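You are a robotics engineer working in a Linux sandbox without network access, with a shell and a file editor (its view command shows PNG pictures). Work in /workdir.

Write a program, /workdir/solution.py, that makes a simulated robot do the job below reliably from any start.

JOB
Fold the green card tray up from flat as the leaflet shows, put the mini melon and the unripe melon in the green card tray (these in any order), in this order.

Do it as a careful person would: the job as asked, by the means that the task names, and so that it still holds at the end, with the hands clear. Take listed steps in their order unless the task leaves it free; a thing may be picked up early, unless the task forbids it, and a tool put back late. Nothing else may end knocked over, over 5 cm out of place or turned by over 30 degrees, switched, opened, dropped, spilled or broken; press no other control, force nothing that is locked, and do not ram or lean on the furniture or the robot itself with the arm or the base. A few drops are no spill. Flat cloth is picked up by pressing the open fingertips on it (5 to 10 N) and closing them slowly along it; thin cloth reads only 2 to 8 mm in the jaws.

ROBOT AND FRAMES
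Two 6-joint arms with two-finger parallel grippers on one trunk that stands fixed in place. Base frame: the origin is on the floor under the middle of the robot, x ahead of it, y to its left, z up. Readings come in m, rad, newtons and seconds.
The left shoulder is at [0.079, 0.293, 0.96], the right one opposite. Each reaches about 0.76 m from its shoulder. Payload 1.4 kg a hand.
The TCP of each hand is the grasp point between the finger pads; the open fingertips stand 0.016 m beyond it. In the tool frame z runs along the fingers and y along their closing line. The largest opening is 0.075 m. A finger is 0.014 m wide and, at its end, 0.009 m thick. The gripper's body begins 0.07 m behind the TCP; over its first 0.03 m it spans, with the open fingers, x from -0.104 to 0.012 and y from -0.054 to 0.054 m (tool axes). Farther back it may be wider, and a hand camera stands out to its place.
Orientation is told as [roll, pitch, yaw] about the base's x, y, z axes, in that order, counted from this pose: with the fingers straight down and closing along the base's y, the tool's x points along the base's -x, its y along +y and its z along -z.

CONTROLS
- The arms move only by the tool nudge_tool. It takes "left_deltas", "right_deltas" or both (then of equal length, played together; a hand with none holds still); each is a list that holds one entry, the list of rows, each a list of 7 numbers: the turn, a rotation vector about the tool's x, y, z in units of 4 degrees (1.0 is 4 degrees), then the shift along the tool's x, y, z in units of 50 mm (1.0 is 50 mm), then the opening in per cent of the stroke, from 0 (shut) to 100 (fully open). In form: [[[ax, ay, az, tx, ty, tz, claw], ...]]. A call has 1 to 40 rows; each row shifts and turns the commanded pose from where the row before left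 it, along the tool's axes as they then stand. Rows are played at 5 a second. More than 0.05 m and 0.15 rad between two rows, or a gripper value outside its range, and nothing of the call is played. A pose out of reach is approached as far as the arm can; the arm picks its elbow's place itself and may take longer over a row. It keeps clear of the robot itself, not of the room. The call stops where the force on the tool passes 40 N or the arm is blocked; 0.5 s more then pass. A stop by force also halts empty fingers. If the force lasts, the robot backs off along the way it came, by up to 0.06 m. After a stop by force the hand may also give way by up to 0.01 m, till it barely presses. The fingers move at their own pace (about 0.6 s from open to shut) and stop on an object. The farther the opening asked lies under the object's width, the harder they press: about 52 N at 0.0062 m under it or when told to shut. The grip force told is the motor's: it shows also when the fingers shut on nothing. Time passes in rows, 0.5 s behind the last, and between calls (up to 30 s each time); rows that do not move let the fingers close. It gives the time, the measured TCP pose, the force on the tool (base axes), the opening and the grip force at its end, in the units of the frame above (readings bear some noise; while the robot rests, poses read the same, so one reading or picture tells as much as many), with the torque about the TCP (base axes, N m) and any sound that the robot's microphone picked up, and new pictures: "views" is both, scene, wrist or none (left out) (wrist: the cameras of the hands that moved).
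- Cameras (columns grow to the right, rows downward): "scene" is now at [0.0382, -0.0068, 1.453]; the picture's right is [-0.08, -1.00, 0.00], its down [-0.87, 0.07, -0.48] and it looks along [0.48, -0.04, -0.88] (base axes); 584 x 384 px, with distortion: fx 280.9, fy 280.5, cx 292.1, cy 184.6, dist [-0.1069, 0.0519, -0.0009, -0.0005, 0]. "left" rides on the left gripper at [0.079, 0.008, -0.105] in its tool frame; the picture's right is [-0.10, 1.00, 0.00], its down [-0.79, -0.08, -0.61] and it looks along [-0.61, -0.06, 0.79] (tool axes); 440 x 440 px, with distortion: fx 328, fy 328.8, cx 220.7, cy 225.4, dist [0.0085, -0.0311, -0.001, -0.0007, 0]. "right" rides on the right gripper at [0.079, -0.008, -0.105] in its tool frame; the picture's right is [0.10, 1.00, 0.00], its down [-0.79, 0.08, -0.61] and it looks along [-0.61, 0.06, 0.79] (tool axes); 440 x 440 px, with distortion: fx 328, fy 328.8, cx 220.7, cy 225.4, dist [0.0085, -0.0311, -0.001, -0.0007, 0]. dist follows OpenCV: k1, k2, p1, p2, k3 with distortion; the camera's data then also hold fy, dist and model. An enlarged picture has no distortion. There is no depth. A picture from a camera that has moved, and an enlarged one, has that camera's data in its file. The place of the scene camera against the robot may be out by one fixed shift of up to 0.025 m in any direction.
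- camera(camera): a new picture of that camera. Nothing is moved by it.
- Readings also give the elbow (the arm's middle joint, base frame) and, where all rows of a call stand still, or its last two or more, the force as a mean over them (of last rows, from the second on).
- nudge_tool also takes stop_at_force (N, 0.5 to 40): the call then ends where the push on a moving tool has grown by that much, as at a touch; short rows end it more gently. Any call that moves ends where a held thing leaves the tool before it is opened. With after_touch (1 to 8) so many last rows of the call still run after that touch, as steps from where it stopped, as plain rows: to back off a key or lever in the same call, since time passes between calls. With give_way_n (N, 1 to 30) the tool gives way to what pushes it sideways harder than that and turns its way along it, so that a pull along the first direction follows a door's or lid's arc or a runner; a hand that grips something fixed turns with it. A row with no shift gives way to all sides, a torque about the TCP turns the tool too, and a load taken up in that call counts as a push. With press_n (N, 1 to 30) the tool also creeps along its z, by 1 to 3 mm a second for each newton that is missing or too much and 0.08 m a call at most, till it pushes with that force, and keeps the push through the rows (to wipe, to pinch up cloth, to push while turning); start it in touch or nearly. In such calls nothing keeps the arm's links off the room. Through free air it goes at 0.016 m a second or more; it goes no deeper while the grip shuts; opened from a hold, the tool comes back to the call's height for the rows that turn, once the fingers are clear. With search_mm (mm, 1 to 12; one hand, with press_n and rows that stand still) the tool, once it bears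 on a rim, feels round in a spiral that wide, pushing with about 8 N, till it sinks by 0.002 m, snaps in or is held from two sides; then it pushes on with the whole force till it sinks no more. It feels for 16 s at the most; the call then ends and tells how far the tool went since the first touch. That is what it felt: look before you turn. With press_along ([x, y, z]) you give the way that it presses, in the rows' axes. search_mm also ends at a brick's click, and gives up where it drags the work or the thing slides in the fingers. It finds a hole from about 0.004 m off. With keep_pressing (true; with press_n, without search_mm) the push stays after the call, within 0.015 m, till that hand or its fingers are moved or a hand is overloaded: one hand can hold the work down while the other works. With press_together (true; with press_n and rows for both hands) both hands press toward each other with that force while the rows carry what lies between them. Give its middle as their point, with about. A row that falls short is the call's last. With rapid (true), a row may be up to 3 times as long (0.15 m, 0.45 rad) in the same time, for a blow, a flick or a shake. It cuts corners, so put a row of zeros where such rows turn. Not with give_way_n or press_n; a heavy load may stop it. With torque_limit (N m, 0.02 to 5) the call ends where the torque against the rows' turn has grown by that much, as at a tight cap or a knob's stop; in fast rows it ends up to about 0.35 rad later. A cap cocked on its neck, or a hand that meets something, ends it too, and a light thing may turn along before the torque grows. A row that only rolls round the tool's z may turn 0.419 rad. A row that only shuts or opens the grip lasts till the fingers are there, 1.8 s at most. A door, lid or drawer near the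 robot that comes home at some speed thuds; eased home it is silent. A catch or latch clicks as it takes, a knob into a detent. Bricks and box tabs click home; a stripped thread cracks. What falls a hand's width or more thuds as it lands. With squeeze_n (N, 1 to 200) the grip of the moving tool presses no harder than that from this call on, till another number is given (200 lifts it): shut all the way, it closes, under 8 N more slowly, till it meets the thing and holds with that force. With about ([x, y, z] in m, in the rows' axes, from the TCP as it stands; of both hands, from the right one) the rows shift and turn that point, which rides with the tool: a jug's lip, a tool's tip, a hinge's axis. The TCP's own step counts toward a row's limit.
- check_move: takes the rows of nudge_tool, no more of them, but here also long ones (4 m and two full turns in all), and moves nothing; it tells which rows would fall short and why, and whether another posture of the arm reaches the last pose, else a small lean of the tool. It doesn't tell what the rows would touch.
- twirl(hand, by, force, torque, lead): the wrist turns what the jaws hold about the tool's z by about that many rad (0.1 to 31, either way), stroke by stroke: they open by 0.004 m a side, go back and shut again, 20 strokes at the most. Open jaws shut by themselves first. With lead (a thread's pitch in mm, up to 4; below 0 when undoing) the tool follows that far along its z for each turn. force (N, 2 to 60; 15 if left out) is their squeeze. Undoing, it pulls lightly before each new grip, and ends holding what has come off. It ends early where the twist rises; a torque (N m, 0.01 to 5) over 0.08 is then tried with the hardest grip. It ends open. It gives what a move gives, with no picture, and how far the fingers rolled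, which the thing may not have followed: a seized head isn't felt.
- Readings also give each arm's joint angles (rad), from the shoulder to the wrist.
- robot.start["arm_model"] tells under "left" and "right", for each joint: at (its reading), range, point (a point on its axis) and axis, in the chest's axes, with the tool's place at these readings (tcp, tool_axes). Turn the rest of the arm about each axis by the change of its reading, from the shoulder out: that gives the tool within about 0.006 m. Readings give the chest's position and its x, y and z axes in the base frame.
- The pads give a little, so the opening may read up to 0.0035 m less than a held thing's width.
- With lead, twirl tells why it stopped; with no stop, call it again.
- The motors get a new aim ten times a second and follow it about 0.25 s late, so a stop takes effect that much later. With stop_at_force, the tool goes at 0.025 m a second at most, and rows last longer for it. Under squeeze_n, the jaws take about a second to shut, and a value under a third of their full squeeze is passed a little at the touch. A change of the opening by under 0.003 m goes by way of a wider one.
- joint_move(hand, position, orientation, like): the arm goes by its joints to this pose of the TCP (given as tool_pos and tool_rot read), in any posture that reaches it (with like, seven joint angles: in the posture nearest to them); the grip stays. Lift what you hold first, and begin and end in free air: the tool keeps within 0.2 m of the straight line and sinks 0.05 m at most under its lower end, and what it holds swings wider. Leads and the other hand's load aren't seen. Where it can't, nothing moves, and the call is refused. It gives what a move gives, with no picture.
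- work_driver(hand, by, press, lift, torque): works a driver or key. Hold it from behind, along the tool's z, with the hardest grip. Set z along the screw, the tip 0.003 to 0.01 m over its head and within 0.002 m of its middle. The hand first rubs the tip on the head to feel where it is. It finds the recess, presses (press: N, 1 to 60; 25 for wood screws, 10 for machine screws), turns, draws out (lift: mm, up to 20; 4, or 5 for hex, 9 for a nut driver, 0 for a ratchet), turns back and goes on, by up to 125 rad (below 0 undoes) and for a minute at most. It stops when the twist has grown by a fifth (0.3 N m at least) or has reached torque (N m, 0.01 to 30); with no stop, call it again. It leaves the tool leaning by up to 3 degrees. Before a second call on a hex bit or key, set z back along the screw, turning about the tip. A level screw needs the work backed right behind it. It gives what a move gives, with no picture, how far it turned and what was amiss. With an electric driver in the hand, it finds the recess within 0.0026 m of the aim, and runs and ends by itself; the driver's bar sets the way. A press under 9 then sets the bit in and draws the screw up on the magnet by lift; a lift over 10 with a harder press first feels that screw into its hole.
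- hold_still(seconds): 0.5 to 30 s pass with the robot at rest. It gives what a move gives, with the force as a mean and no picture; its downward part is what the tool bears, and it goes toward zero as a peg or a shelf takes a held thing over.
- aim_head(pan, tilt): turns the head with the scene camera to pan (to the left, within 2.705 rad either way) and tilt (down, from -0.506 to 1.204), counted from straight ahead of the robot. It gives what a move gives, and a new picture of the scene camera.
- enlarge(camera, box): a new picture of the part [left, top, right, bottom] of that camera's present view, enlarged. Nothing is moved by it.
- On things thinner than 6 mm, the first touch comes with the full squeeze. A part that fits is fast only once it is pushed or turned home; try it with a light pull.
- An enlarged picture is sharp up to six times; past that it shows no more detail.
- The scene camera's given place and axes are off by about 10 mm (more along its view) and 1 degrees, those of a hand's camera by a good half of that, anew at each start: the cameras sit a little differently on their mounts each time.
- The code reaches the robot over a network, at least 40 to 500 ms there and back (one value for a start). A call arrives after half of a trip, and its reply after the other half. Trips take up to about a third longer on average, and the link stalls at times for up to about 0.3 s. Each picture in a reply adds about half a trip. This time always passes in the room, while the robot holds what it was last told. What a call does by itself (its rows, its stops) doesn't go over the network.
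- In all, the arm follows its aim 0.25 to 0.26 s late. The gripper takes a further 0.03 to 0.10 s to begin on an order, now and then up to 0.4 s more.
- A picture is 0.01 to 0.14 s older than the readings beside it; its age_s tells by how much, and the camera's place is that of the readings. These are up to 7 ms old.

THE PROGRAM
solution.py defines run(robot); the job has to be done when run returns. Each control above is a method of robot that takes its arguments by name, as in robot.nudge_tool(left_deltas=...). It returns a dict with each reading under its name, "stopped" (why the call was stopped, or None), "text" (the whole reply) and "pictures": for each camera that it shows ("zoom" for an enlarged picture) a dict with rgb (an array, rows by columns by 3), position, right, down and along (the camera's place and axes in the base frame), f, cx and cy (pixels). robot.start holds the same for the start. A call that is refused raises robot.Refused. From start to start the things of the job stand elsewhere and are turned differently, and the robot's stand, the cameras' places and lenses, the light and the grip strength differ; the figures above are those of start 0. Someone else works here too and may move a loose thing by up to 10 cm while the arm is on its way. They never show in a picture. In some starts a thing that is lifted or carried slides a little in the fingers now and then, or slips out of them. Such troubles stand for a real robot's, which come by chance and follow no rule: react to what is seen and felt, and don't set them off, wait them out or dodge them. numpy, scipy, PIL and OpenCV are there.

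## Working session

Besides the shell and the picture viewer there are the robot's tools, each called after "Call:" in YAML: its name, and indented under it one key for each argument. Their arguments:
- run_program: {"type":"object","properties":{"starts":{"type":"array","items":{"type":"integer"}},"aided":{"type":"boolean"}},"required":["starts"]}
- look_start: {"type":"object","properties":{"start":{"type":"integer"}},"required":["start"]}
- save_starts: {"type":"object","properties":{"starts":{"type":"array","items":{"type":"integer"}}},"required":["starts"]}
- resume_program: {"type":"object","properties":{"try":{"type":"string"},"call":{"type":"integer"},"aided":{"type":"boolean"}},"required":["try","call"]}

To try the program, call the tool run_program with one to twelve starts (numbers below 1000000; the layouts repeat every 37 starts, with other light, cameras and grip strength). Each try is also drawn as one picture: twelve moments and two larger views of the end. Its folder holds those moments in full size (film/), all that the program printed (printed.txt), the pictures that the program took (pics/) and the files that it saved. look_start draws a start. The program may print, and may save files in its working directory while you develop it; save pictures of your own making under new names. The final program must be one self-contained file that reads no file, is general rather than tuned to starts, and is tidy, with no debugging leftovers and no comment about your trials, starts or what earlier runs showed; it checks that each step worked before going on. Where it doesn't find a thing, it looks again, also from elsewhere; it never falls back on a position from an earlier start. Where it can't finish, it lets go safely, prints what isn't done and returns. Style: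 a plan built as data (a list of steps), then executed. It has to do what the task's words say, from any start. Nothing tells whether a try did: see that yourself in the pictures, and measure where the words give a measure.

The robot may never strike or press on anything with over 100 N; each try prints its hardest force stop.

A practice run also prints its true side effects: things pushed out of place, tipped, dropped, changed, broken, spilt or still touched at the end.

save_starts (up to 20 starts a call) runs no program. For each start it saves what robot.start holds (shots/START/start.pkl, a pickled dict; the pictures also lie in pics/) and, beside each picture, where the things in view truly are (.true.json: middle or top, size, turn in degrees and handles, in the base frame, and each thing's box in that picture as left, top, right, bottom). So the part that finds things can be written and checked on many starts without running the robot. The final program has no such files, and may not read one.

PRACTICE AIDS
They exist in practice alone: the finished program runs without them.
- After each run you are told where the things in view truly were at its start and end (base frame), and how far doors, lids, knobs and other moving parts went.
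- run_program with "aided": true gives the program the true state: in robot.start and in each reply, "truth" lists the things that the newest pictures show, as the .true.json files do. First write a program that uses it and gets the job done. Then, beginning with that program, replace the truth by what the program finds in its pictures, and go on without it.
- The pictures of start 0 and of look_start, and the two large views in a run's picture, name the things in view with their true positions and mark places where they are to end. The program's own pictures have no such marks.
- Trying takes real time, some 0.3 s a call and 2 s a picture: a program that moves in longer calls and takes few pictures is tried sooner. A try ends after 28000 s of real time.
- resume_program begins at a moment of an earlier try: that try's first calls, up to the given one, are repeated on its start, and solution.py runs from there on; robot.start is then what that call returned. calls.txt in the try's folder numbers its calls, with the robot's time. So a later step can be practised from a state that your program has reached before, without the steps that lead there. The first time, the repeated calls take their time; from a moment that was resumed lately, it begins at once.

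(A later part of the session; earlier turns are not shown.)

Call:
run_program:
  starts: [198,186,192,200,201,203,208,209,210,215,216,218]
  aided: true

```text
start 198: the program ran to its end; ended at 1262 s after 716 calls; force stops 0; side effects: none; picture: runs/058_start198/film.png
truly, at the start (base frame, m): green card tray middle [0.297, 0.147, 0.741], turned -58.0 degrees; mini melon middle [0.548, -0.157, 0.772], turned -2.0 degrees; green card tray inside top [0.301, 0.149, 0.743], turned -58.0 degrees; unripe melon middle [0.553, -0.058, 0.772], turned 178.0 degrees; green card tray back wall middle [0.382, 0.201, 0.741], turned to 0.0 degrees (shut 90.0, open 0.0); leaflet middle [0.479, 0.338, 0.873], turned -45.0 degrees; green card tray left back ear middle [0.3, 0.328, 0.741], turned to 0.0 degrees (shut 90.0, open 0.0); green card tray right back ear middle [0.462, 0.073, 0.741], turned to 0.0 degrees (shut 90.0, open 0.0); green card tray front wall middle [0.212, 0.093, 0.741], turned to 0.0 degrees (shut 90.0, open 0.0); green card tray left outer wall middle [0.214, 0.278, 0.741], turned to 0.0 degrees (shut 90.0, open 0.0); green card tray right outer wall middle [0.38, 0.016, 0.741], turned to 0.0 degrees (shut 90.0, open 0.0); green card tray left wall top middle [0.196, 0.308, 0.741], turned to 0.0 degrees (shut 90.0, open 0.0); green card tray right wall top middle [0.399, -0.013, 0.741], turned to 0.0 degrees (shut 90.0, open 0.0); green card tray right front ear middle [0.294, -0.034, 0.741], turned to 0.0 degrees (shut 90.0, open 0.0); green card tray left inner wall middle [0.177, 0.337, 0.741], turned to 0.0 degrees (shut 90.0, open 0.0); green card tray right inner wall middle [0.417, -0.042, 0.741], turned to 0.0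 degrees (shut 90.0, open 0.0)
truly, at the end (base frame, m): green card tray middle [0.369, 0.01, 0.741], turned -83.0 degrees; mini melon middle [0.369, 0.063, 0.77], turned 99.0 degrees; green card tray inside top [0.373, 0.011, 0.743], turned -83.0 degrees; unripe melon middle [0.38, -0.045, 0.77], turned -68.0 degrees; leaflet middle [0.487, 0.346, 0.873], turned -46.0 degrees; green card tray right wall top middle [0.384, -0.109, 0.805], turned to 83.5 degrees (shut 90.0, open 0.0); green card tray right outer wall middle [0.384, -0.112, 0.773], turned to 89.6 degrees (shut 90.0, open 0.0); green card tray right inner wall middle [0.383, -0.105, 0.774], turned to 95.8 degrees (shut 90.0, open 0.0); green card tray left wall top middle [0.355, 0.13, 0.805], turned to 90.2 degrees (shut 90.0, open 0.0); green card tray front wall middle [0.3, 0.002, 0.773], turned to 89.4 degrees (shut 90.0, open 0.0); green card tray left outer wall middle [0.354, 0.133, 0.773], turned to 89.6 degrees (shut 90.0, open 0.0); green card tray left inner wall middle [0.355, 0.126, 0.773], turned to 89.1 degrees (shut 90.0, open 0.0); melon rest middle [0.551, -0.108, 0.744], turned -2.0 degrees; green card tray back wall middle [0.439, 0.019, 0.773], turned to 88.4 degrees (shut 90.0, open 0.0)
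truly, parts that move: green card tray back wall turns from 90 (shut) to 0 (open) degrees: 0 at the start, 0 to 147 on the way, 88.4 at the end; green card tray left back ear turns from 90 (shut) to 0 (open) degrees: 0 at the start, -27.9 to 157.4 on the way, 89.6 at the end; green card tray right back ear turns from 90 (shut) to 0 (open) degrees: 0 at the start, -27.9 to 153 on the way, 89.6 at the end; green card tray front wall turns from 90 (shut) to 0 (open) degrees: 0 at the start, 0 to 150.1 on the way, 89.4 at the end; green card tray left outer wall turns from 90 (shut) to 0 (open) degrees: 0 at the start, -0.2 to 90.4 on the way, 89.6 at the end; green card tray right outer wall turns from 90 (shut) to 0 (open) degrees: 0 at the start, 0 to 90.4 on the way, 89.6 at the end; green card tray left wall top turns from 90 (shut) to 0 (open) degrees: 0 at the start, -0.7 to 98.4 on the way, 90.2 at the end; green card tray right wall top turns from 90 (shut) to 0 (open) degrees: 0 at the start, -0.3 to 98.4 on the way, 83.5 at the end

start 186: the program ran to its end; ended at 1238 s after 679 calls; force stops 0; side effects: none; picture: runs/058_start186/film.png
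truly, at the start (base frame, m): green card tray middle [0.43, 0.161, 0.741], turned -91.0 degrees; mini melon middle [0.648, -0.127, 0.772], turned 127.0 degrees; green card tray inside top [0.434, 0.161, 0.743], turned -91.0 degrees; unripe melon middle [0.568, -0.185, 0.772], turned -53.0 degrees; green card tray front wall middle [0.329, 0.163, 0.741], turned to 0.0 degrees (shut 90.0, open 0.0); green card tray right inner wall middle [0.426, -0.063, 0.741], turned to 0.0 degrees (shut 90.0, open 0.0); green card tray right front ear middle [0.328, 0.012, 0.741], turned to 0.0 degrees (shut 90.0, open 0.0); green card tray right wall top middle [0.426, -0.028, 0.741], turned to 0.0 degrees (shut 90.0, open 0.0); green card tray right outer wall middle [0.427, 0.006, 0.741], turned to 0.0 degrees (shut 90.0, open 0.0); green card tray left front ear middle [0.334, 0.314, 0.741], turned to 0.0 degrees (shut 90.0, open 0.0); green card tray right back ear middle [0.526, 0.008, 0.741], turned to 0.0 degrees (shut 90.0, open 0.0); green card tray back wall middle [0.531, 0.159, 0.741], turned to 0.0 degrees (shut 90.0, open 0.0); green card tray left outer wall middle [0.433, 0.316, 0.741], turned to 0.0 degrees (shut 90.0, open 0.0); green card tray left wall top middle [0.434, 0.351, 0.741], turned to 0.0 degrees (shut 90.0, open 0.0); melon rest middle [0.608, -0.156, 0.744], turned 127.0 degrees; green card tray left inner wall middle [0.435, 0.385, 0.741], turned to 0.0 degrees (shut 90.0, open 0.0)
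truly, at the end (base frame, m): green card tray middle [0.366, 0.06, 0.741], turned -99.0 degrees; mini melon middle [0.373, 0.097, 0.77], turned -167.0 degrees; green card tray inside top [0.37, 0.059, 0.743], turned -99.0 degrees; unripe melon middle [0.359, -0.005, 0.77], turned 83.0 degrees; green card tray right wall top middle [0.347, -0.059, 0.805], turned to 79.9 degrees (shut 90.0, open 0.0); green card tray left wall top middle [0.385, 0.178, 0.805], turned to 88.0 degrees (shut 90.0, open 0.0); green card tray right outer wall middle [0.346, -0.062, 0.773], turned to 89.6 degrees (shut 90.0, open 0.0); green card tray right inner wall middle [0.347, -0.055, 0.775], turned to 99.4 degrees (shut 90.0, open 0.0); green card tray left front ear middle [0.345, 0.184, 0.774], turned to 89.8 degrees (shut 90.0, open 0.0); green card tray left outer wall middle [0.385, 0.182, 0.773], turned to 89.6 degrees (shut 90.0, open 0.0); green card tray left inner wall middle [0.384, 0.175, 0.774], turned to 91.3 degrees (shut 90.0, open 0.0)
truly, parts that move: green card tray front wall turns from 90 (shut) to 0 (open) degrees: 0 at the start, 0 to 139.5 on the way, 86.1 at the end; green card tray right inner wall turns from 90 (shut) to 0 (open) degrees: 0 at the start, -0.4 to 110.2 on the way, 99.4 at the end; green card tray right front ear turns from 90 (shut) to 0 (open) degrees: 0 at the start, -4.6 to 158.1 on the way, 89.6 at the end; green card tray right wall top turns from 90 (shut) to 0 (open) degrees: 0 at the start, -0.7 to 98.6 on the way, 79.9 at the end; green card tray right outer wall turns from 90 (shut) to 0 (open) degrees: 0 at the start, -1.1 to 90.4 on the way, 89.6 at the end; green card tray left front ear turns from 90 (shut) to 0 (open) degrees: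 0 at the start, -9.6 to 153.8 on the way, 89.8 at the end; green card tray right back ear turns from 90 (shut) to 0 (open) degrees: 0 at the start, -59.3 to 151.7 on the way, 89.6 at the end; green card tray back wall turns from 90 (shut) to 0 (open) degrees: 0 at the start, 0 to 155.2 on the way, 91 at the end

start 192: the program ran to its end; ended at 1059 s after 572 calls; force stops 0; side effects: none; picture: runs/058_start192/film.png
truly, at the start (base frame, m): green card tray middle [0.395, 0.134, 0.741], turned -67.0 degrees; mini melon middle [0.755, -0.154, 0.772], turned 23.0 degrees; green card tray inside top [0.399, 0.135, 0.743], turned -67.0 degrees; unripe melon middle [0.719, -0.062, 0.772], turned -157.0 degrees; green card tray front wall middle [0.303, 0.094, 0.741], turned to 0.0 degrees (shut 90.0, open 0.0); green card tray left front ear middle [0.244, 0.233, 0.741], turned to 0.0 degrees (shut 90.0, open 0.0); green card tray left outer wall middle [0.334, 0.276, 0.741], turned to 0.0 degrees (shut 90.0, open 0.0); green card tray right front ear middle [0.364, -0.045, 0.741], turned to 0.0 degrees (shut 90.0, open 0.0); green card tray left wall top middle [0.32, 0.308, 0.741], turned to 0.0 degrees (shut 90.0, open 0.0); green card tray back wall middle [0.488, 0.174, 0.741], turned to 0.0 degrees (shut 90.0, open 0.0); green card tray right outer wall middle [0.457, -0.009, 0.741], turned to 0.0 degrees (shut 90.0, open 0.0); green card tray left inner wall middle [0.306, 0.339, 0.741], turned to 0.0 degrees (shut 90.0, open 0.0); green card tray left back ear middle [0.426, 0.312, 0.741], turned to 0.0 degrees (shut 90.0, open 0.0); green card tray right wall top middle [0.471, -0.041, 0.741], turned to 0.0 degrees (shut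 90.0, open 0.0); green card tray right back ear middle [0.546, 0.034, 0.741], turned to 0.0 degrees (shut 90.0, open 0.0); green card tray right inner wall middle [0.484, -0.072, 0.741], turned to 0.0 degrees (shut 90.0, open 0.0)
truly, at the end (base frame, m): green card tray middle [0.391, 0.082, 0.741], turned -87.0 degrees; mini melon middle [0.383, 0.127, 0.77], turned 28.0 degrees; green card tray inside top [0.395, 0.082, 0.743], turned -87.0 degrees; unripe melon middle [0.392, 0.003, 0.77], turned 162.0 degrees; green card tray left wall top middle [0.385, 0.202, 0.805], turned to 80.9 degrees (shut 90.0, open 0.0); green card tray left outer wall middle [0.385, 0.206, 0.773], turned to 89.6 degrees (shut 90.0, open 0.0); green card tray left inner wall middle [0.385, 0.199, 0.775], turned to 98.3 degrees (shut 90.0, open 0.0); green card tray right wall top middle [0.397, -0.038, 0.805], turned to 90.3 degrees (shut 90.0, open 0.0); green card tray right front ear middle [0.359, -0.039, 0.771], turned to 89.6 degrees (shut 90.0, open 0.0); green card tray right outer wall middle [0.397, -0.041, 0.773], turned to 89.6 degrees (shut 90.0, open 0.0); green card tray right inner wall middle [0.396, -0.034, 0.773], turned to 89.0 degrees (shut 90.0, open 0.0); leaflet middle [0.665, 0.374, 0.873], turned -45.0 degrees; green card tray front wall middle [0.322, 0.079, 0.773], turned to 91.0 degrees (shut 90.0, open 0.0)
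truly, parts that move: green card tray front wall turns from 90 (shut) to 0 (open) degrees: 0 at the start, 0 to 152.3 on the way, 91 at the end; green card tray left front ear turns from 90 (shut) to 0 (open) degrees: 0 at the start, -49.5 to 151.2 on the way, 89.6 at the end; green card tray left outer wall turns from 90 (shut) to 0 (open) degrees: 0 at the start, -0.4 to 90.4 on the way, 89.6 at the end; green card tray right front ear turns from 90 (shut) to 0 (open) degrees: 0 at the start, -49.5 to 164.8 on the way, 89.6 at the end; green card tray left wall top turns from 90 (shut) to 0 (open) degrees: 0 at the start, -0.8 to 99.1 on the way, 80.9 at the end; green card tray back wall turns from 90 (shut) to 0 (open) degrees: 0 at the start, 0 to 153.5 on the way, 91 at the end; green card tray right outer wall turns from 90 (shut) to 0 (open) degrees: 0 at the start, 0 to 90.5 on the way, 89.6 at the end; green card tray left inner wall turns from 90 (shut) to 0 (open) degrees: 0 at the start, -0.4 to 110.1 on the way, 98.3 at the end

start 200: the program ran to its end; ended at 1113 s after 605 calls; force stops 0; side effects: none; picture: runs/058_start200/film.png
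truly, at the start (base frame, m): green card tray middle [0.472, 0.01, 0.741], turned -48.0 degrees; mini melon middle [0.646, -0.267, 0.772], turned -69.0 degrees; green card tray inside top [0.475, 0.012, 0.743], turned -48.0 degrees; unripe melon middle [0.739, -0.233, 0.772], turned 111.0 degrees; leaflet middle [0.5, 0.372, 0.873], turned -32.0 degrees; green card tray left inner wall middle [0.321, 0.175, 0.741], turned to 0.0 degrees (shut 90.0, open 0.0); green card tray left wall top middle [0.344, 0.15, 0.741], turned to 0.0 degrees (shut 90.0, open 0.0); green card tray left back ear middle [0.444, 0.188, 0.741], turned to 0.0 degrees (shut 90.0, open 0.0); green card tray left outer wall middle [0.368, 0.124, 0.741], turned to 0.0 degrees (shut 90.0, open 0.0); green card tray left front ear middle [0.297, 0.054, 0.741], turned to 0.0 degrees (shut 90.0, open 0.0)
truly, at the end (base frame, m): green card tray middle [0.337, -0.011, 0.741], turned -67.0 degrees; mini melon middle [0.371, -0.068, 0.77], turned 113.0 degrees; green card tray inside top [0.341, -0.01, 0.743], turned -67.0 degrees; unripe melon middle [0.326, 0.04, 0.77], turned 112.0 degrees; leaflet middle [0.5, 0.372, 0.873], turned -32.0 degrees; green card tray right wall top middle [0.383, -0.122, 0.805], turned to 89.4 degrees (shut 90.0, open 0.0); green card tray right front ear middle [0.349, -0.136, 0.771], turned to 89.6 degrees (shut 90.0, open 0.0); green card tray right outer wall middle [0.385, -0.125, 0.773], turned to 89.6 degrees (shut 90.0, open 0.0); green card tray right inner wall middle [0.382, -0.118, 0.774], turned to 89.9 degrees (shut 90.0, open 0.0); green card tray right back ear middle [0.419, -0.107, 0.772], turned to 89.6 degrees (shut 90.0, open 0.0); green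 card tray front wall middle [0.274, -0.038, 0.773], turned to 90.6 degrees (shut 90.0, open 0.0); green card tray left wall top middle [0.291, 0.1, 0.805], turned to 82.9 degrees (shut 90.0, open 0.0); green card tray left outer wall middle [0.29, 0.103, 0.773], turned to 89.6 degrees (shut 90.0, open 0.0); green card tray back wall middle [0.401, 0.016, 0.773], turned to 89.0 degrees (shut 90.0, open 0.0); green card tray left inner wall middle [0.292, 0.096, 0.774], turned to 96.4 degrees (shut 90.0, open 0.0)
truly, parts that move: green card tray left inner wall turns from 90 (shut) to 0 (open) degrees: 0 at the start, -0.5 to 109.8 on the way, 96.4 at the end; green card tray left wall top turns from 90 (shut) to 0 (open) degrees: 0 at the start, -0.9 to 98.2 on the way, 82.9 at the end; green card tray left back ear turns from 90 (shut) to 0 (open) degrees: 0 at the start, -47.4 to 161.7 on the way, 89.6 at the end; green card tray left outer wall turns from 90 (shut) to 0 (open) degrees: 0 at the start, 0 to 90.5 on the way, 89.6 at the end; green card tray left front ear turns from 90 (shut) to 0 (open) degrees: 0 at the start, -48 to 155.6 on the way, 89.6 at the end; green card tray right front ear turns from 90 (shut) to 0 (open) degrees: 0 at the start, -42.5 to 155.6 on the way, 89.6 at the end; green card tray front wall turns from 90 (shut) to 0 (open) degrees: 0 at the start, 0 to 151.8 on the way, 90.6 at the end; green card tray back wall turns from 90 (shut) to 0 (open) degrees: 0 at the start, 0 to 151.8 on the way, 89 at the end

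start 201: the program ran to its end; ended at 1062 s after 594 calls; force stops 0; side effects: none; picture: runs/058_start201/film.png
truly, at the start (base frame, m): green card tray middle [0.316, 0.059, 0.742], turned -63.0 degrees; mini melon middle [0.622, -0.049, 0.773], turned 117.0 degrees; green card tray inside top [0.319, 0.061, 0.743], turned -63.0 degrees; unripe melon middle [0.533, -0.093, 0.773], turned -63.0 degrees; green card tray left back ear middle [0.337, 0.239, 0.742], turned to 0.0 degrees (shut 90.0, open 0.0); green card tray back wall middle [0.406, 0.104, 0.742], turned to -0.0 degrees (shut 90.0, open 0.0); green card tray left outer wall middle [0.246, 0.198, 0.742], turned to -0.0 degrees (shut 90.0, open 0.0); green card tray left wall top middle [0.231, 0.229, 0.742], turned to -0.0 degrees (shut 90.0, open 0.0); green card tray left inner wall middle [0.215, 0.26, 0.742], turned to -0.0 degrees (shut 90.0, open 0.0); green card tray left front ear middle [0.159, 0.15, 0.741], turned to 0.0 degrees (shut 90.0, open 0.0); leaflet middle [0.486, 0.476, 0.873], turned -41.0 degrees; green card tray front wall middle [0.225, 0.014, 0.741], turned to 0.0 degrees (shut 90.0, open 0.0); green card tray right back ear middle [0.472, -0.031, 0.741], turned to -0.0 degrees (shut 90.0, open 0.0); green card tray right outer wall middle [0.385, -0.079, 0.742], turned to -0.0 degrees (shut 90.0, open 0.0); green card tray right wall top middle [0.4, -0.111, 0.742], turned to -0.0 degrees (shut 90.0, open 0.0); green card tray right front ear middle [0.294, -0.12, 0.741], turned to -0.0 degrees (shut 90.0, open 0.0)
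truly, at the end (base frame, m): green card tray middle [0.409, 0.021, 0.741], turned -107.0 degrees; mini melon middle [0.414, 0.077, 0.77], turned 89.0 degrees; green card tray inside top [0.412, 0.02, 0.743], turned -107.0 degrees; unripe melon middle [0.399, -0.035, 0.77], turned 74.0 degrees; leaflet middle [0.486, 0.476, 0.873], turned -41.0 degrees; green card tray right wall top middle [0.373, -0.094, 0.805], turned to 83.0 degrees (shut 90.0, open 0.0); green card tray right outer wall middle [0.372, -0.097, 0.773], turned to 89.6 degrees (shut 90.0, open 0.0); green card tray right inner wall middle [0.374, -0.09, 0.774], turned to 96.3 degrees (shut 90.0, open 0.0); green card tray right back ear middle [0.408, -0.105, 0.771], turned to 89.6 degrees (shut 90.0, open 0.0); green card tray right front ear middle [0.336, -0.082, 0.773], turned to 89.6 degrees (shut 90.0, open 0.0); green card tray left wall top middle [0.444, 0.136, 0.805], turned to 89.8 degrees (shut 90.0, open 0.0); green card tray left outer wall middle [0.445, 0.139, 0.773], turned to 89.6 degrees (shut 90.0, open 0.0); green card tray left inner wall middle [0.443, 0.132, 0.773], turned to 89.5 degrees (shut 90.0, open 0.0); green card tray back wall middle [0.474, 0.001, 0.773], turned to 91.1 degrees (shut 90.0, open 0.0)
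truly, parts that move: green card tray left back ear turns from 90 (shut) to 0 (open) degrees: 0 at the start, -64.7 to 163.1 on the way, 89.6 at the end; green card tray back wall turns from 90 (shut) to 0 (open) degrees: -0 at the start, -0 to 156.8 on the way, 91.1 at the end; green card tray left outer wall turns from 90 (shut) to 0 (open) degrees: -0 at the start, -0.1 to 90.6 on the way, 89.6 at the end; green card tray left wall top turns from 90 (shut) to 0 (open) degrees: -0 at the start, -1.5 to 98.2 on the way, 89.8 at the end; green card tray left inner wall turns from 90 (shut) to 0 (open) degrees: -0 at the start, -1.1 to 110.3 on the way, 89.5 at the end; green card tray left front ear turns from 90 (shut) to 0 (open) degrees: 0 at the start, -32.6 to 163.1 on the way, 89.6 at the end; green card tray front wall turns from 90 (shut) to 0 (open) degrees: 0 at the start, 0 to 148 on the way, 88.1 at the end; green card tray right back ear turns from 90 (shut) to 0 (open) degrees: -0 at the start, -64.7 to 154.8 on the way, 89.6 at the end

start 203: the program ran to its end; ended at 1228 s after 550 calls; force stops 0; side effects: none; picture: runs/058_start203/film.png
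truly, at the start (base frame, m): green card tray middle [0.357, 0.153, 0.741], turned -55.0 degrees; mini melon middle [0.756, -0.081, 0.772], turned -177.0 degrees; green card tray inside top [0.36, 0.155, 0.743], turned -55.0 degrees; unripe melon middle [0.76, -0.18, 0.772], turned 3.0 degrees; green card tray back wall middle [0.439, 0.211, 0.741], turned to 0.0 degrees (shut 90.0, open 0.0); green card tray front wall middle [0.275, 0.095, 0.741], turned to 0.0 degrees (shut 90.0, open 0.0); green card tray left outer wall middle [0.267, 0.279, 0.741], turned to 0.0 degrees (shut 90.0, open 0.0); green card tray left back ear middle [0.35, 0.334, 0.741], turned to 0.0 degrees (shut 90.0, open 0.0); green card tray right outer wall middle [0.446, 0.027, 0.741], turned to 0.0 degrees (shut 90.0, open 0.0); green card tray left wall top middle [0.247, 0.308, 0.741], turned to 0.0 degrees (shut 90.0, open 0.0); green card tray left front ear middle [0.188, 0.219, 0.741], turned to 0.0 degrees (shut 90.0, open 0.0); green card tray right back ear middle [0.525, 0.087, 0.741], turned to 0.0 degrees (shut 90.0, open 0.0); green card tray right front ear middle [0.363, -0.028, 0.741], turned to 0.0 degrees (shut 90.0, open 0.0); green card tray right wall top middle [0.467, -0.002, 0.741], turned to 0.0 degrees (shut 90.0, open 0.0); green card tray left inner wall middle [0.227, 0.336, 0.741], turned to 0.0 degrees (shut 90.0, open 0.0); green card tray right inner wall middle [0.486, -0.03, 0.741], turned to 0.0 degrees (shut 90.0, open 0.0)
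truly, at the end (base frame, m): green card tray middle [0.42, 0.09, 0.741], turned -100.0 degrees; mini melon middle [0.41, 0.018, 0.77], turned -94.0 degrees; green card tray inside top [0.424, 0.09, 0.743], turned -100.0 degrees; unripe melon middle [0.418, 0.14, 0.77], turned 6.0 degrees; green card tray left wall top middle [0.441, 0.209, 0.805], turned to 90.4 degrees (shut 90.0, open 0.0); leaflet middle [0.575, 0.472, 0.873], turned -43.0 degrees; green card tray right wall top middle [0.4, -0.028, 0.805], turned to 88.6 degrees (shut 90.0, open 0.0); green card tray left outer wall middle [0.442, 0.212, 0.773], turned to 89.6 degrees (shut 90.0, open 0.0); green card tray left inner wall middle [0.44, 0.205, 0.773], turned to 89.0 degrees (shut 90.0, open 0.0); green card tray right outer wall middle [0.399, -0.031, 0.773], turned to 89.6 degrees (shut 90.0, open 0.0); green card tray right inner wall middle [0.401, -0.024, 0.774], turned to 90.8 degrees (shut 90.0, open 0.0); green card tray front wall middle [0.353, 0.102, 0.773], turned to 91.0 degrees (shut 90.0, open 0.0)
truly, parts that move: green card tray back wall turns from 90 (shut) to 0 (open) degrees: 0 at the start, 0 to 157.8 on the way, 91 at the end; green card tray front wall turns from 90 (shut) to 0 (open) degrees: 0 at the start, 0 to 157.9 on the way, 91 at the end; green card tray left outer wall turns from 90 (shut) to 0 (open) degrees: 0 at the start, -0.6 to 90.5 on the way, 89.6 at the end; green card tray left back ear turns from 90 (shut) to 0 (open) degrees: 0 at the start, -67.8 to 163.3 on the way, 89.6 at the end; green card tray right outer wall turns from 90 (shut) to 0 (open) degrees: 0 at the start, 0 to 90.4 on the way, 89.6 at the end; green card tray left wall top turns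 from 90 (shut) to 0 (open) degrees: 0 at the start, -0.7 to 99 on the way, 90.4 at the end; green card tray left front ear turns from 90 (shut) to 0 (open) degrees: 0 at the start, -68.1 to 161.5 on the way, 89.6 at the end; green card tray right back ear turns from 90 (shut) to 0 (open) degrees: 0 at the start, -67.8 to 152.1 on the way, 89.6 at the end

start 208: the program ran to its end; ended at 977 s after 556 calls; force stops 0; side effects: none; picture: runs/058_start208/film.png
truly, at the start (base frame, m): green card tray middle [0.335, 0.077, 0.741], turned -44.0 degrees; mini melon middle [0.681, -0.195, 0.772], turned 66.0 degrees; green card tray inside top [0.338, 0.08, 0.743], turned -44.0 degrees; unripe melon middle [0.592, -0.153, 0.772], turned -114.0 degrees; green card tray front wall middle [0.265, 0.006, 0.741], turned to 0.0 degrees (shut 90.0, open 0.0); green card tray left front ear middle [0.158, 0.113, 0.741], turned to 0.0 degrees (shut 90.0, open 0.0); green card tray left outer wall middle [0.224, 0.186, 0.741], turned to 0.0 degrees (shut 90.0, open 0.0); green card tray left wall top middle [0.2, 0.211, 0.741], turned to 0.0 degrees (shut 90.0, open 0.0); green card tray back wall middle [0.406, 0.149, 0.741], turned to 0.0 degrees (shut 90.0, open 0.0); green card tray left inner wall middle [0.175, 0.235, 0.741], turned to 0.0 degrees (shut 90.0, open 0.0); green card tray left back ear middle [0.297, 0.254, 0.741], turned to 0.0 degrees (shut 90.0, open 0.0); green card tray right front ear middle [0.373, -0.099, 0.741], turned to 0.0 degrees (shut 90.0, open 0.0); green card tray right outer wall middle [0.446, -0.031, 0.741], turned to 0.0 degrees (shut 90.0, open 0.0); green card tray right wall top middle [0.47, -0.056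, 0.741], turned to 0.0 degrees (shut 90.0, open 0.0); green card tray right back ear middle [0.512, 0.042, 0.741], turned to 0.0 degrees (shut 90.0, open 0.0); green card tray right inner wall middle [0.495, -0.08, 0.741], turned to 0.0 degrees (shut 90.0, open 0.0)
truly, at the end (base frame, m): green card tray middle [0.366, 0.101, 0.741], turned -85.0 degrees; mini melon middle [0.353, 0.127, 0.77], turned 56.0 degrees; green card tray inside top [0.37, 0.102, 0.743], turned -85.0 degrees; unripe melon middle [0.378, 0.043, 0.77], turned -44.0 degrees; green card tray left wall top middle [0.356, 0.221, 0.805], turned to 88.9 degrees (shut 90.0, open 0.0); green card tray left outer wall middle [0.355, 0.224, 0.773], turned to 89.6 degrees (shut 90.0, open 0.0); green card tray left inner wall middle [0.356, 0.217, 0.774], turned to 90.4 degrees (shut 90.0, open 0.0); green card tray right wall top middle [0.377, -0.018, 0.805], turned to 83.3 degrees (shut 90.0, open 0.0); green card tray right outer wall middle [0.378, -0.022, 0.773], turned to 89.6 degrees (shut 90.0, open 0.0); green card tray right inner wall middle [0.377, -0.014, 0.774], turned to 96.0 degrees (shut 90.0, open 0.0); leaflet middle [0.623, 0.298, 0.873], turned -66.0 degrees; green card tray front wall middle [0.298, 0.095, 0.773], turned to 90.0 degrees (shut 90.0, open 0.0)
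truly, parts that move: green card tray front wall turns from 90 (shut) to 0 (open) degrees: 0 at the start, 0 to 151.9 on the way, 90 at the end; green card tray left front ear turns from 90 (shut) to 0 (open) degrees: 0 at the start, -48 to 160.2 on the way, 89.6 at the end; green card tray left outer wall turns from 90 (shut) to 0 (open) degrees: 0 at the start, 0 to 90.5 on the way, 89.6 at the end; green card tray left wall top turns from 90 (shut) to 0 (open) degrees: 0 at the start, 0 to 97.6 on the way, 88.9 at the end; green card tray back wall turns from 90 (shut) to 0 (open) degrees: 0 at the start, 0 to 148.1 on the way, 86.3 at the end; green card tray left inner wall turns from 90 (shut) to 0 (open) degrees: 0 at the start, -0.4 to 110.8 on the way, 90.4 at the end; green card tray left back ear turns from 90 (shut) to 0 (open) degrees: 0 at the start, -32.7 to 157.9 on the way, 89.7 at the end; green card tray right front ear turns from 90 (shut) to 0 (open) degrees: 0 at the start, -42.5 to 161.4 on the way, 89.6 at the end

start 209: the program ran to its end; ended at 1115 s after 611 calls; force stops 1, the hardest at 40 N; side effects: none; picture: runs/058_start209/film.png
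truly, at the start (base frame, m): green card tray middle [0.369, 0.105, 0.741], turned -47.0 degrees; mini melon middle [0.743, -0.227, 0.772], turned 70.0 degrees; green card tray inside top [0.371, 0.107, 0.743], turned -47.0 degrees; unripe melon middle [0.65, -0.192, 0.772], turned -110.0 degrees; green card tray front wall middle [0.295, 0.036, 0.741], turned to 0.0 degrees (shut 90.0, open 0.0); green card tray left outer wall middle [0.263, 0.218, 0.741], turned to 0.0 degrees (shut 90.0, open 0.0); green card tray left front ear middle [0.193, 0.148, 0.741], turned to 0.0 degrees (shut 90.0, open 0.0); green card tray back wall middle [0.442, 0.173, 0.741], turned to 0.0 degrees (shut 90.0, open 0.0); green card tray left wall top middle [0.239, 0.244, 0.741], turned to 0.0 degrees (shut 90.0, open 0.0); green card tray left back ear middle [0.339, 0.283, 0.741], turned to 0.0 degrees (shut 90.0, open 0.0); green card tray right outer wall middle [0.474, -0.009, 0.741], turned to 0.0 degrees (shut 90.0, open 0.0); green card tray right front ear middle [0.398, -0.074, 0.741], turned to 0.0 degrees (shut 90.0, open 0.0); green card tray left inner wall middle [0.216, 0.269, 0.741], turned to 0.0 degrees (shut 90.0, open 0.0); green card tray right wall top middle [0.498, -0.035, 0.741], turned to 0.0 degrees (shut 90.0, open 0.0); green card tray right back ear middle [0.544, 0.061, 0.741], turned to 0.0 degrees (shut 90.0, open 0.0); leaflet middle [0.539, 0.312, 0.873], turned -48.0 degrees
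truly, at the end (base frame, m): green card tray middle [0.381, -0.024, 0.741], turned -95.0 degrees; mini melon middle [0.382, -0.094, 0.77], turned 105.0 degrees; green card tray inside top [0.385, -0.025, 0.743], turned -95.0 degrees; unripe melon middle [0.385, 0.027, 0.77], turned -94.0 degrees; green card tray right wall top middle [0.37, -0.144, 0.805], turned to 85.3 degrees (shut 90.0, open 0.0); green card tray right outer wall middle [0.37, -0.147, 0.773], turned to 89.6 degrees (shut 90.0, open 0.0); green card tray right inner wall middle [0.371, -0.14, 0.774], turned to 94.0 degrees (shut 90.0, open 0.0); leaflet middle [0.539, 0.312, 0.873], turned -48.0 degrees; green card tray front wall middle [0.312, -0.018, 0.773], turned to 89.5 degrees (shut 90.0, open 0.0); green card tray back wall middle [0.45, -0.03, 0.773], turned to 89.5 degrees (shut 90.0, open 0.0); green card tray left wall top middle [0.391, 0.095, 0.805], turned to 85.4 degrees (shut 90.0, open 0.0); green card tray left outer wall middle [0.391, 0.099, 0.773], turned to 89.6 degrees (shut 90.0, open 0.0); green card tray left inner wall middle [0.391, 0.092, 0.774], turned to 93.9 degrees (shut 90.0, open 0.0)
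truly, parts that move: green card tray front wall turns from 90 (shut) to 0 (open) degrees: 0 at the start, 0 to 150.6 on the way, 89.5 at the end; green card tray left outer wall turns from 90 (shut) to 0 (open) degrees: 0 at the start, 0 to 90.4 on the way, 89.6 at the end; green card tray left front ear turns from 90 (shut) to 0 (open) degrees: 0 at the start, -43.1 to 145.8 on the way, 89.6 at the end; green card tray back wall turns from 90 (shut) to 0 (open) degrees: 0 at the start, 0 to 154.7 on the way, 89.5 at the end; green card tray left wall top turns from 90 (shut) to 0 (open) degrees: 0 at the start, -0.7 to 98.3 on the way, 85.4 at the end; green card tray left back ear turns from 90 (shut) to 0 (open) degrees: 0 at the start, -57.8 to 160.4 on the way, 89.6 at the end; green card tray right outer wall turns from 90 (shut) to 0 (open) degrees: 0 at the start, 0 to 90 on the way, 89.6 at the end; green card tray right front ear turns from 90 (shut) to 0 (open) degrees: 0 at the start, -40.7 to 161.1 on the way, 89.6 at the end

start 210: the program ran to its end; ended at 1076 s after 603 calls; force stops 0; side effects: none; picture: runs/058_start210/film.png
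truly, at the start (base frame, m): green card tray middle [0.274, 0.144, 0.741], turned -77.0 degrees; mini melon middle [0.675, -0.143, 0.772], turned -8.0 degrees; green card tray inside top [0.278, 0.145, 0.743], turned -77.0 degrees; unripe melon middle [0.69, -0.045, 0.772], turned 172.0 degrees; green card tray back wall middle [0.372, 0.167, 0.741], turned to 0.0 degrees (shut 90.0, open 0.0); green card tray front wall middle [0.176, 0.121, 0.741], turned to 0.0 degrees (shut 90.0, open 0.0); green card tray left outer wall middle [0.238, 0.295, 0.741], turned to 0.0 degrees (shut 90.0, open 0.0); green card tray left back ear middle [0.336, 0.314, 0.741], turned to 0.0 degrees (shut 90.0, open 0.0); green card tray left wall top middle [0.23, 0.329, 0.741], turned to 0.0 degrees (shut 90.0, open 0.0); green card tray left front ear middle [0.143, 0.268, 0.741], turned to 0.0 degrees (shut 90.0, open 0.0); green card tray right outer wall middle [0.31, -0.007, 0.741], turned to 0.0 degrees (shut 90.0, open 0.0); green card tray left inner wall middle [0.222, 0.362, 0.741], turned to 0.0 degrees (shut 90.0, open 0.0); green card tray right back ear middle [0.405, 0.02, 0.741], turned to 0.0 degrees (shut 90.0, open 0.0); green card tray right front ear middle [0.212, -0.026, 0.741], turned to 0.0 degrees (shut 90.0, open 0.0); green card tray right wall top middle [0.318, -0.041, 0.741], turned to 0.0 degrees (shut 90.0, open 0.0); leaflet middle [0.555, 0.335, 0.873], turned -58.0 degrees
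truly, at the end (base frame, m): green card tray middle [0.358, -0.005, 0.741], turned -75.0 degrees; mini melon middle [0.375, -0.074, 0.77], turned 95.0 degrees; green card tray inside top [0.362, -0.004, 0.743], turned -75.0 degrees; unripe melon middle [0.339, 0.041, 0.77], turned -146.0 degrees; green card tray right wall top middle [0.39, -0.121, 0.805], turned to 89.0 degrees (shut 90.0, open 0.0); green card tray right outer wall middle [0.391, -0.124, 0.773], turned to 89.6 degrees (shut 90.0, open 0.0); leaflet middle [0.555, 0.335, 0.873], turned -58.0 degrees; green card tray front wall middle [0.291, -0.023, 0.773], turned to 89.7 degrees (shut 90.0, open 0.0); green card tray left wall top middle [0.327, 0.111, 0.805], turned to 89.2 degrees (shut 90.0, open 0.0); green card tray left back ear middle [0.365, 0.121, 0.773], turned to 89.6 degrees (shut 90.0, open 0.0); green card tray left outer wall middle [0.326, 0.114, 0.773], turned to 89.6 degrees (shut 90.0, open 0.0); green card tray left inner wall middle [0.328, 0.107, 0.774], turned to 90.1 degrees (shut 90.0, open 0.0); green card tray back wall middle [0.426, 0.013, 0.773], turned to 87.4 degrees (shut 90.0, open 0.0)
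truly, parts that move: green card tray back wall turns from 90 (shut) to 0 (open) degrees: 0 at the start, 0 to 149.4 on the way, 87.4 at the end; green card tray front wall turns from 90 (shut) to 0 (open) degrees: 0 at the start, 0 to 150.8 on the way, 89.7 at the end; green card tray left outer wall turns from 90 (shut) to 0 (open) degrees: 0 at the start, -0.1 to 90.5 on the way, 89.6 at the end; green card tray left back ear turns from 90 (shut) to 0 (open) degrees: 0 at the start, -17.9 to 161.3 on the way, 89.6 at the end; green card tray left wall top turns from 90 (shut) to 0 (open) degrees: 0 at the start, -0.1 to 99 on the way, 89.2 at the end; green card tray left front ear turns from 90 (shut) to 0 (open) degrees: 0 at the start, -44 to 159.1 on the way, 89.6 at the end; green card tray right outer wall turns from 90 (shut) to 0 (open) degrees: 0 at the start, 0 to 90.4 on the way, 89.6 at the end; green card tray left inner wall turns from 90 (shut) to 0 (open) degrees: 0 at the start, -0.4 to 109.6 on the way, 90.1 at the end

start 215: the program ran to its end; ended at 982 s after 561 calls; force stops 0; side effects: none; picture: runs/058_start215/film.png
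truly, at the start (base frame, m): green card tray middle [0.322, 0.105, 0.741], turned -34.0 degrees; mini melon middle [0.676, -0.108, 0.772], turned 161.0 degrees; green card tray inside top [0.324, 0.109, 0.743], turned -34.0 degrees; unripe melon middle [0.643, -0.201, 0.772], turned -19.0 degrees; green card tray back wall middle [0.379, 0.189, 0.741], turned to 0.0 degrees (shut 90.0, open 0.0); green card tray front wall middle [0.265, 0.022, 0.741], turned to 0.0 degrees (shut 90.0, open 0.0); green card tray left outer wall middle [0.194, 0.193, 0.741], turned to 0.0 degrees (shut 90.0, open 0.0); green card tray left back ear middle [0.253, 0.272, 0.741], turned to 0.0 degrees (shut 90.0, open 0.0); green card tray left front ear middle [0.141, 0.108, 0.741], turned to 0.0 degrees (shut 90.0, open 0.0); green card tray left wall top middle [0.165, 0.212, 0.741], turned to 0.0 degrees (shut 90.0, open 0.0); green card tray right outer wall middle [0.45, 0.018, 0.741], turned to 0.0 degrees (shut 90.0, open 0.0); green card tray right back ear middle [0.503, 0.103, 0.741], turned to 0.0 degrees (shut 90.0, open 0.0); green card tray right front ear middle [0.391, -0.062, 0.741], turned to 0.0 degrees (shut 90.0, open 0.0); green card tray left inner wall middle [0.137, 0.232, 0.741], turned to 0.0 degrees (shut 90.0, open 0.0); green card tray right wall top middle [0.479, -0.001, 0.741], turned to 0.0 degrees (shut 90.0, open 0.0); green card tray right inner wall middle [0.507, -0.021, 0.741], turned to 0.0 degrees (shut 90.0, open 0.0)
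truly, at the end (base frame, m): green card tray middle [0.435, 0.094, 0.741], turned -91.0 degrees; mini melon middle [0.676, -0.108, 0.772], turned 161.0 degrees; green card tray inside top [0.439, 0.094, 0.743], turned -91.0 degrees; unripe melon middle [0.643, -0.201, 0.772], turned -19.0 degrees; green card tray left front ear middle [0.391, 0.213, 0.778], turned to 92.2 degrees (shut 90.0, open 0.0); green card tray left inner wall middle [0.438, 0.318, 0.742], turned to -0.0 degrees (shut 90.0, open 0.0); green card tray right inner wall middle [0.432, -0.13, 0.751], turned to -1.1 degrees (shut 90.0, open 0.0); green card tray left wall top middle [0.437, 0.284, 0.742], turned to -0.1 degrees (shut 90.0, open 0.0); leaflet middle [0.607, 0.442, 0.873], turned -49.0 degrees; green card tray left outer wall middle [0.437, 0.249, 0.742], turned to 0.1 degrees (shut 90.0, open 0.0); green card tray right wall top middle [0.432, -0.095, 0.749], turned to -1.4 degrees (shut 90.0, open 0.0); green card tray left back ear middle [0.482, 0.209, 0.778], turned to 98.5 degrees (shut 90.0, open 0.0); green card tray right front ear middle [0.388, -0.022, 0.778], turned to 95.3 degrees (shut 90.0, open 0.0); green card tray right outer wall middle [0.433, -0.061, 0.745], turned to 6.2 degrees (shut 90.0, open 0.0); green card tray right back ear middle [0.479, -0.026, 0.778], turned to 91.8 degrees (shut 90.0, open 0.0); green card tray front wall middle [0.359, 0.095, 0.772], turned to 77.5 degrees (shut 90.0, open 0.0)
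truly, parts that move: green card tray back wall turns from 90 (shut) to 0 (open) degrees: 0 at the start, 0 to 152.4 on the way, 76.8 at the end; green card tray front wall turns from 90 (shut) to 0 (open) degrees: 0 at the start, 0 to 149.4 on the way, 77.5 at the end; green card tray left outer wall turns from 90 (shut) to 0 (open) degrees: 0 at the start, 0 to 0.1 on the way, 0.1 at the end; green card tray left back ear turns from 90 (shut) to 0 (open) degrees: 0 at the start, -49.7 to 167 on the way, 98.5 at the end; green card tray left front ear turns from 90 (shut) to 0 (open) degrees: 0 at the start, -38.3 to 155.8 on the way, 92.2 at the end; green card tray left wall top turns from 90 (shut) to 0 (open) degrees: 0 at the start, -0.1 to 0 on the way, -0.1 at the end; green card tray right outer wall turns from 90 (shut) to 0 (open) degrees: 0 at the start, 0 to 27 on the way, 6.2 at the end; green card tray right back ear turns from 90 (shut) to 0 (open) degrees: 0 at the start, -49.7 to 155.3 on the way, 91.8 at the end

start 216: the program ran to its end; ended at 1059 s after 591 calls; force stops 0; side effects: none; picture: runs/058_start216/film.png
truly, at the start (base frame, m): green card tray middle [0.354, 0.09, 0.741], turned -59.0 degrees; mini melon middle [0.64, -0.163, 0.772], turned 161.0 degrees; green card tray inside top [0.357, 0.092, 0.743], turned -59.0 degrees; unripe melon middle [0.606, -0.256, 0.772], turned -19.0 degrees; green card tray front wall middle [0.267, 0.038, 0.741], turned to 0.0 degrees (shut 90.0, open 0.0); green card tray left outer wall middle [0.274, 0.223, 0.741], turned to 0.0 degrees (shut 90.0, open 0.0); green card tray left front ear middle [0.191, 0.169, 0.741], turned to 0.0 degrees (shut 90.0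, open 0.0); green card tray back wall middle [0.44, 0.142, 0.741], turned to 0.0 degrees (shut 90.0, open 0.0); green card tray left wall top middle [0.256, 0.253, 0.741], turned to 0.0 degrees (shut 90.0, open 0.0); green card tray left back ear middle [0.361, 0.271, 0.741], turned to 0.0 degrees (shut 90.0, open 0.0); green card tray left inner wall middle [0.238, 0.282, 0.741], turned to 0.0 degrees (shut 90.0, open 0.0); green card tray right outer wall middle [0.434, -0.043, 0.741], turned to 0.0 degrees (shut 90.0, open 0.0); leaflet middle [0.527, 0.305, 0.873], turned -50.0 degrees; green card tray right front ear middle [0.346, -0.09, 0.741], turned to 0.0 degrees (shut 90.0, open 0.0); green card tray right back ear middle [0.517, 0.012, 0.741], turned to 0.0 degrees (shut 90.0, open 0.0); green card tray right wall top middle [0.452, -0.073, 0.741], turned to 0.0 degrees (shut 90.0, open 0.0)
truly, at the end (base frame, m): green card tray middle [0.35, -0.022, 0.741], turned -73.0 degrees; mini melon middle [0.363, -0.082, 0.77], turned -118.0 degrees; green card tray inside top [0.354, -0.021, 0.743], turned -73.0 degrees; unripe melon middle [0.338, 0.028, 0.77], turned 127.0 degrees; green card tray right wall top middle [0.386, -0.137, 0.805], turned to 85.3 degrees (shut 90.0, open 0.0); green card tray right outer wall middle [0.387, -0.14, 0.773], turned to 89.6 degrees (shut 90.0, open 0.0); leaflet middle [0.527, 0.305, 0.873], turned -50.0 degrees; green card tray right inner wall middle [0.385, -0.133, 0.774], turned to 94.0 degrees (shut 90.0, open 0.0); green card tray front wall middle [0.285, -0.043, 0.773], turned to 90.8 degrees (shut 90.0, open 0.0); green card tray left wall top middle [0.314, 0.092, 0.804], turned to 92.5 degrees (shut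 90.0, open 0.0); green card tray back wall middle [0.418, -0.001, 0.773], turned to 86.3 degrees (shut 90.0, open 0.0); green card tray left outer wall middle [0.313, 0.096, 0.773], turned to 89.6 degrees (shut 90.0, open 0.0); green card tray left inner wall middle [0.315, 0.089, 0.773], turned to 86.9 degrees (shut 90.0, open 0.0)
truly, parts that move: green card tray front wall turns from 90 (shut) to 0 (open) degrees: 0 at the start, 0 to 141.7 on the way, 90.8 at the end; green card tray left outer wall turns from 90 (shut) to 0 (open) degrees: 0 at the start, 0 to 90.4 on the way, 89.6 at the end; green card tray left front ear turns from 90 (shut) to 0 (open) degrees: 0 at the start, -14.1 to 151 on the way, 89.6 at the end; green card tray back wall turns from 90 (shut) to 0 (open) degrees: 0 at the start, 0 to 155 on the way, 86.3 at the end; green card tray left wall top turns from 90 (shut) to 0 (open) degrees: 0 at the start, -0.8 to 98.3 on the way, 92.5 at the end; green card tray left back ear turns from 90 (shut) to 0 (open) degrees: 0 at the start, -58.5 to 162.4 on the way, 89.6 at the end; green card tray left inner wall turns from 90 (shut) to 0 (open) degrees: 0 at the start, -0.5 to 111 on the way, 86.9 at the end; green card tray right outer wall turns from 90 (shut) to 0 (open) degrees: 0 at the start, 0 to 90.4 on the way, 89.6 at the end

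start 218: the program ran to its end; ended at 1723 s after 861 calls; force stops 0; side effects: none; picture: runs/058_start218/film.png
truly, at the start (base frame, m): green card tray middle [0.295, 0.147, 0.741], turned -30.0 degrees; mini melon middle [0.672, -0.099, 0.772], turned -122.0 degrees; green card tray inside top [0.297, 0.151, 0.743], turned -30.0 degrees; unripe melon middle [0.755, -0.153, 0.772], turned 58.0 degrees; green card tray front wall middle [0.244, 0.061, 0.741], turned to 0.0 degrees (shut 90.0, open 0.0); green card tray left outer wall middle [0.161, 0.226, 0.741], turned to 0.0 degrees (shut 90.0, open 0.0); green card tray back wall middle [0.346, 0.234, 0.741], turned to 0.0 degrees (shut 90.0, open 0.0); green card tray right front ear middle [0.376, -0.014, 0.741], turned to 0.0 degrees (shut 90.0, open 0.0); green card tray right outer wall middle [0.429, 0.069, 0.741], turned to 0.0 degrees (shut 90.0, open 0.0); green card tray left wall top middle [0.131, 0.243, 0.741], turned to 0.0 degrees (shut 90.0, open 0.0); green card tray left back ear middle [0.215, 0.309, 0.741], turned to 0.0 degrees (shut 90.0, open 0.0); green card tray right wall top middle [0.459, 0.052, 0.741], turned to 0.0 degrees (shut 90.0, open 0.0); green card tray right back ear middle [0.476, 0.157, 0.741], turned to 0.0 degrees (shut 90.0, open 0.0); green card tray right inner wall middle [0.489, 0.034, 0.741], turned to 0.0 degrees (shut 90.0, open 0.0)
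truly, at the end (base frame, m): green card tray middle [0.411, 0.024, 0.741], turned -97.0 degrees; mini melon middle [0.398, -0.025, 0.77], turned 154.0 degrees; green card tray inside top [0.415, 0.023, 0.743], turned -97.0 degrees; unripe melon middle [0.417, 0.04, 0.77], turned 93.0 degrees; green card tray right wall top middle [0.396, -0.096, 0.805], turned to 81.4 degrees (shut 90.0, open 0.0); leaflet middle [0.552, 0.432, 0.873], turned -30.0 degrees; green card tray right outer wall middle [0.395, -0.099, 0.773], turned to 89.6 degrees (shut 90.0, open 0.0); green card tray right inner wall middle [0.396, -0.092, 0.774], turned to 97.8 degrees (shut 90.0, open 0.0); green card tray left wall top middle [0.427, 0.143, 0.805], turned to 81.8 degrees (shut 90.0, open 0.0); green card tray left inner wall middle [0.426, 0.139, 0.774], turned to 97.5 degrees (shut 90.0, open 0.0); green card tray front wall middle [0.343, 0.032, 0.773], turned to 90.4 degrees (shut 90.0, open 0.0)
truly, parts that move: green card tray front wall turns from 90 (shut) to 0 (open) degrees: 0 at the start, 0 to 159.1 on the way, 90.4 at the end; green card tray left outer wall turns from 90 (shut) to 0 (open) degrees: 0 at the start, -0.8 to 90.6 on the way, 89.6 at the end; green card tray back wall turns from 90 (shut) to 0 (open) degrees: 0 at the start, 0 to 147 on the way, 87.3 at the end; green card tray right front ear turns from 90 (shut) to 0 (open) degrees: 0 at the start, -72 to 161.8 on the way, 89.8 at the end; green card tray right outer wall turns from 90 (shut) to 0 (open) degrees: 0 at the start, 0 to 90.5 on the way, 89.6 at the end; green card tray left wall top turns from 90 (shut) to 0 (open) degrees: 0 at the start, -0.5 to 98.9 on the way, 81.8 at the end; green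 card tray left back ear turns from 90 (shut) to 0 (open) degrees: 0 at the start, -27.9 to 162.3 on the way, 89.8 at the end; green card tray right wall top turns from 90 (shut) to 0 (open) degrees: 0 at the start, -0.3 to 98.7 on the way, 81.4 at the end
```

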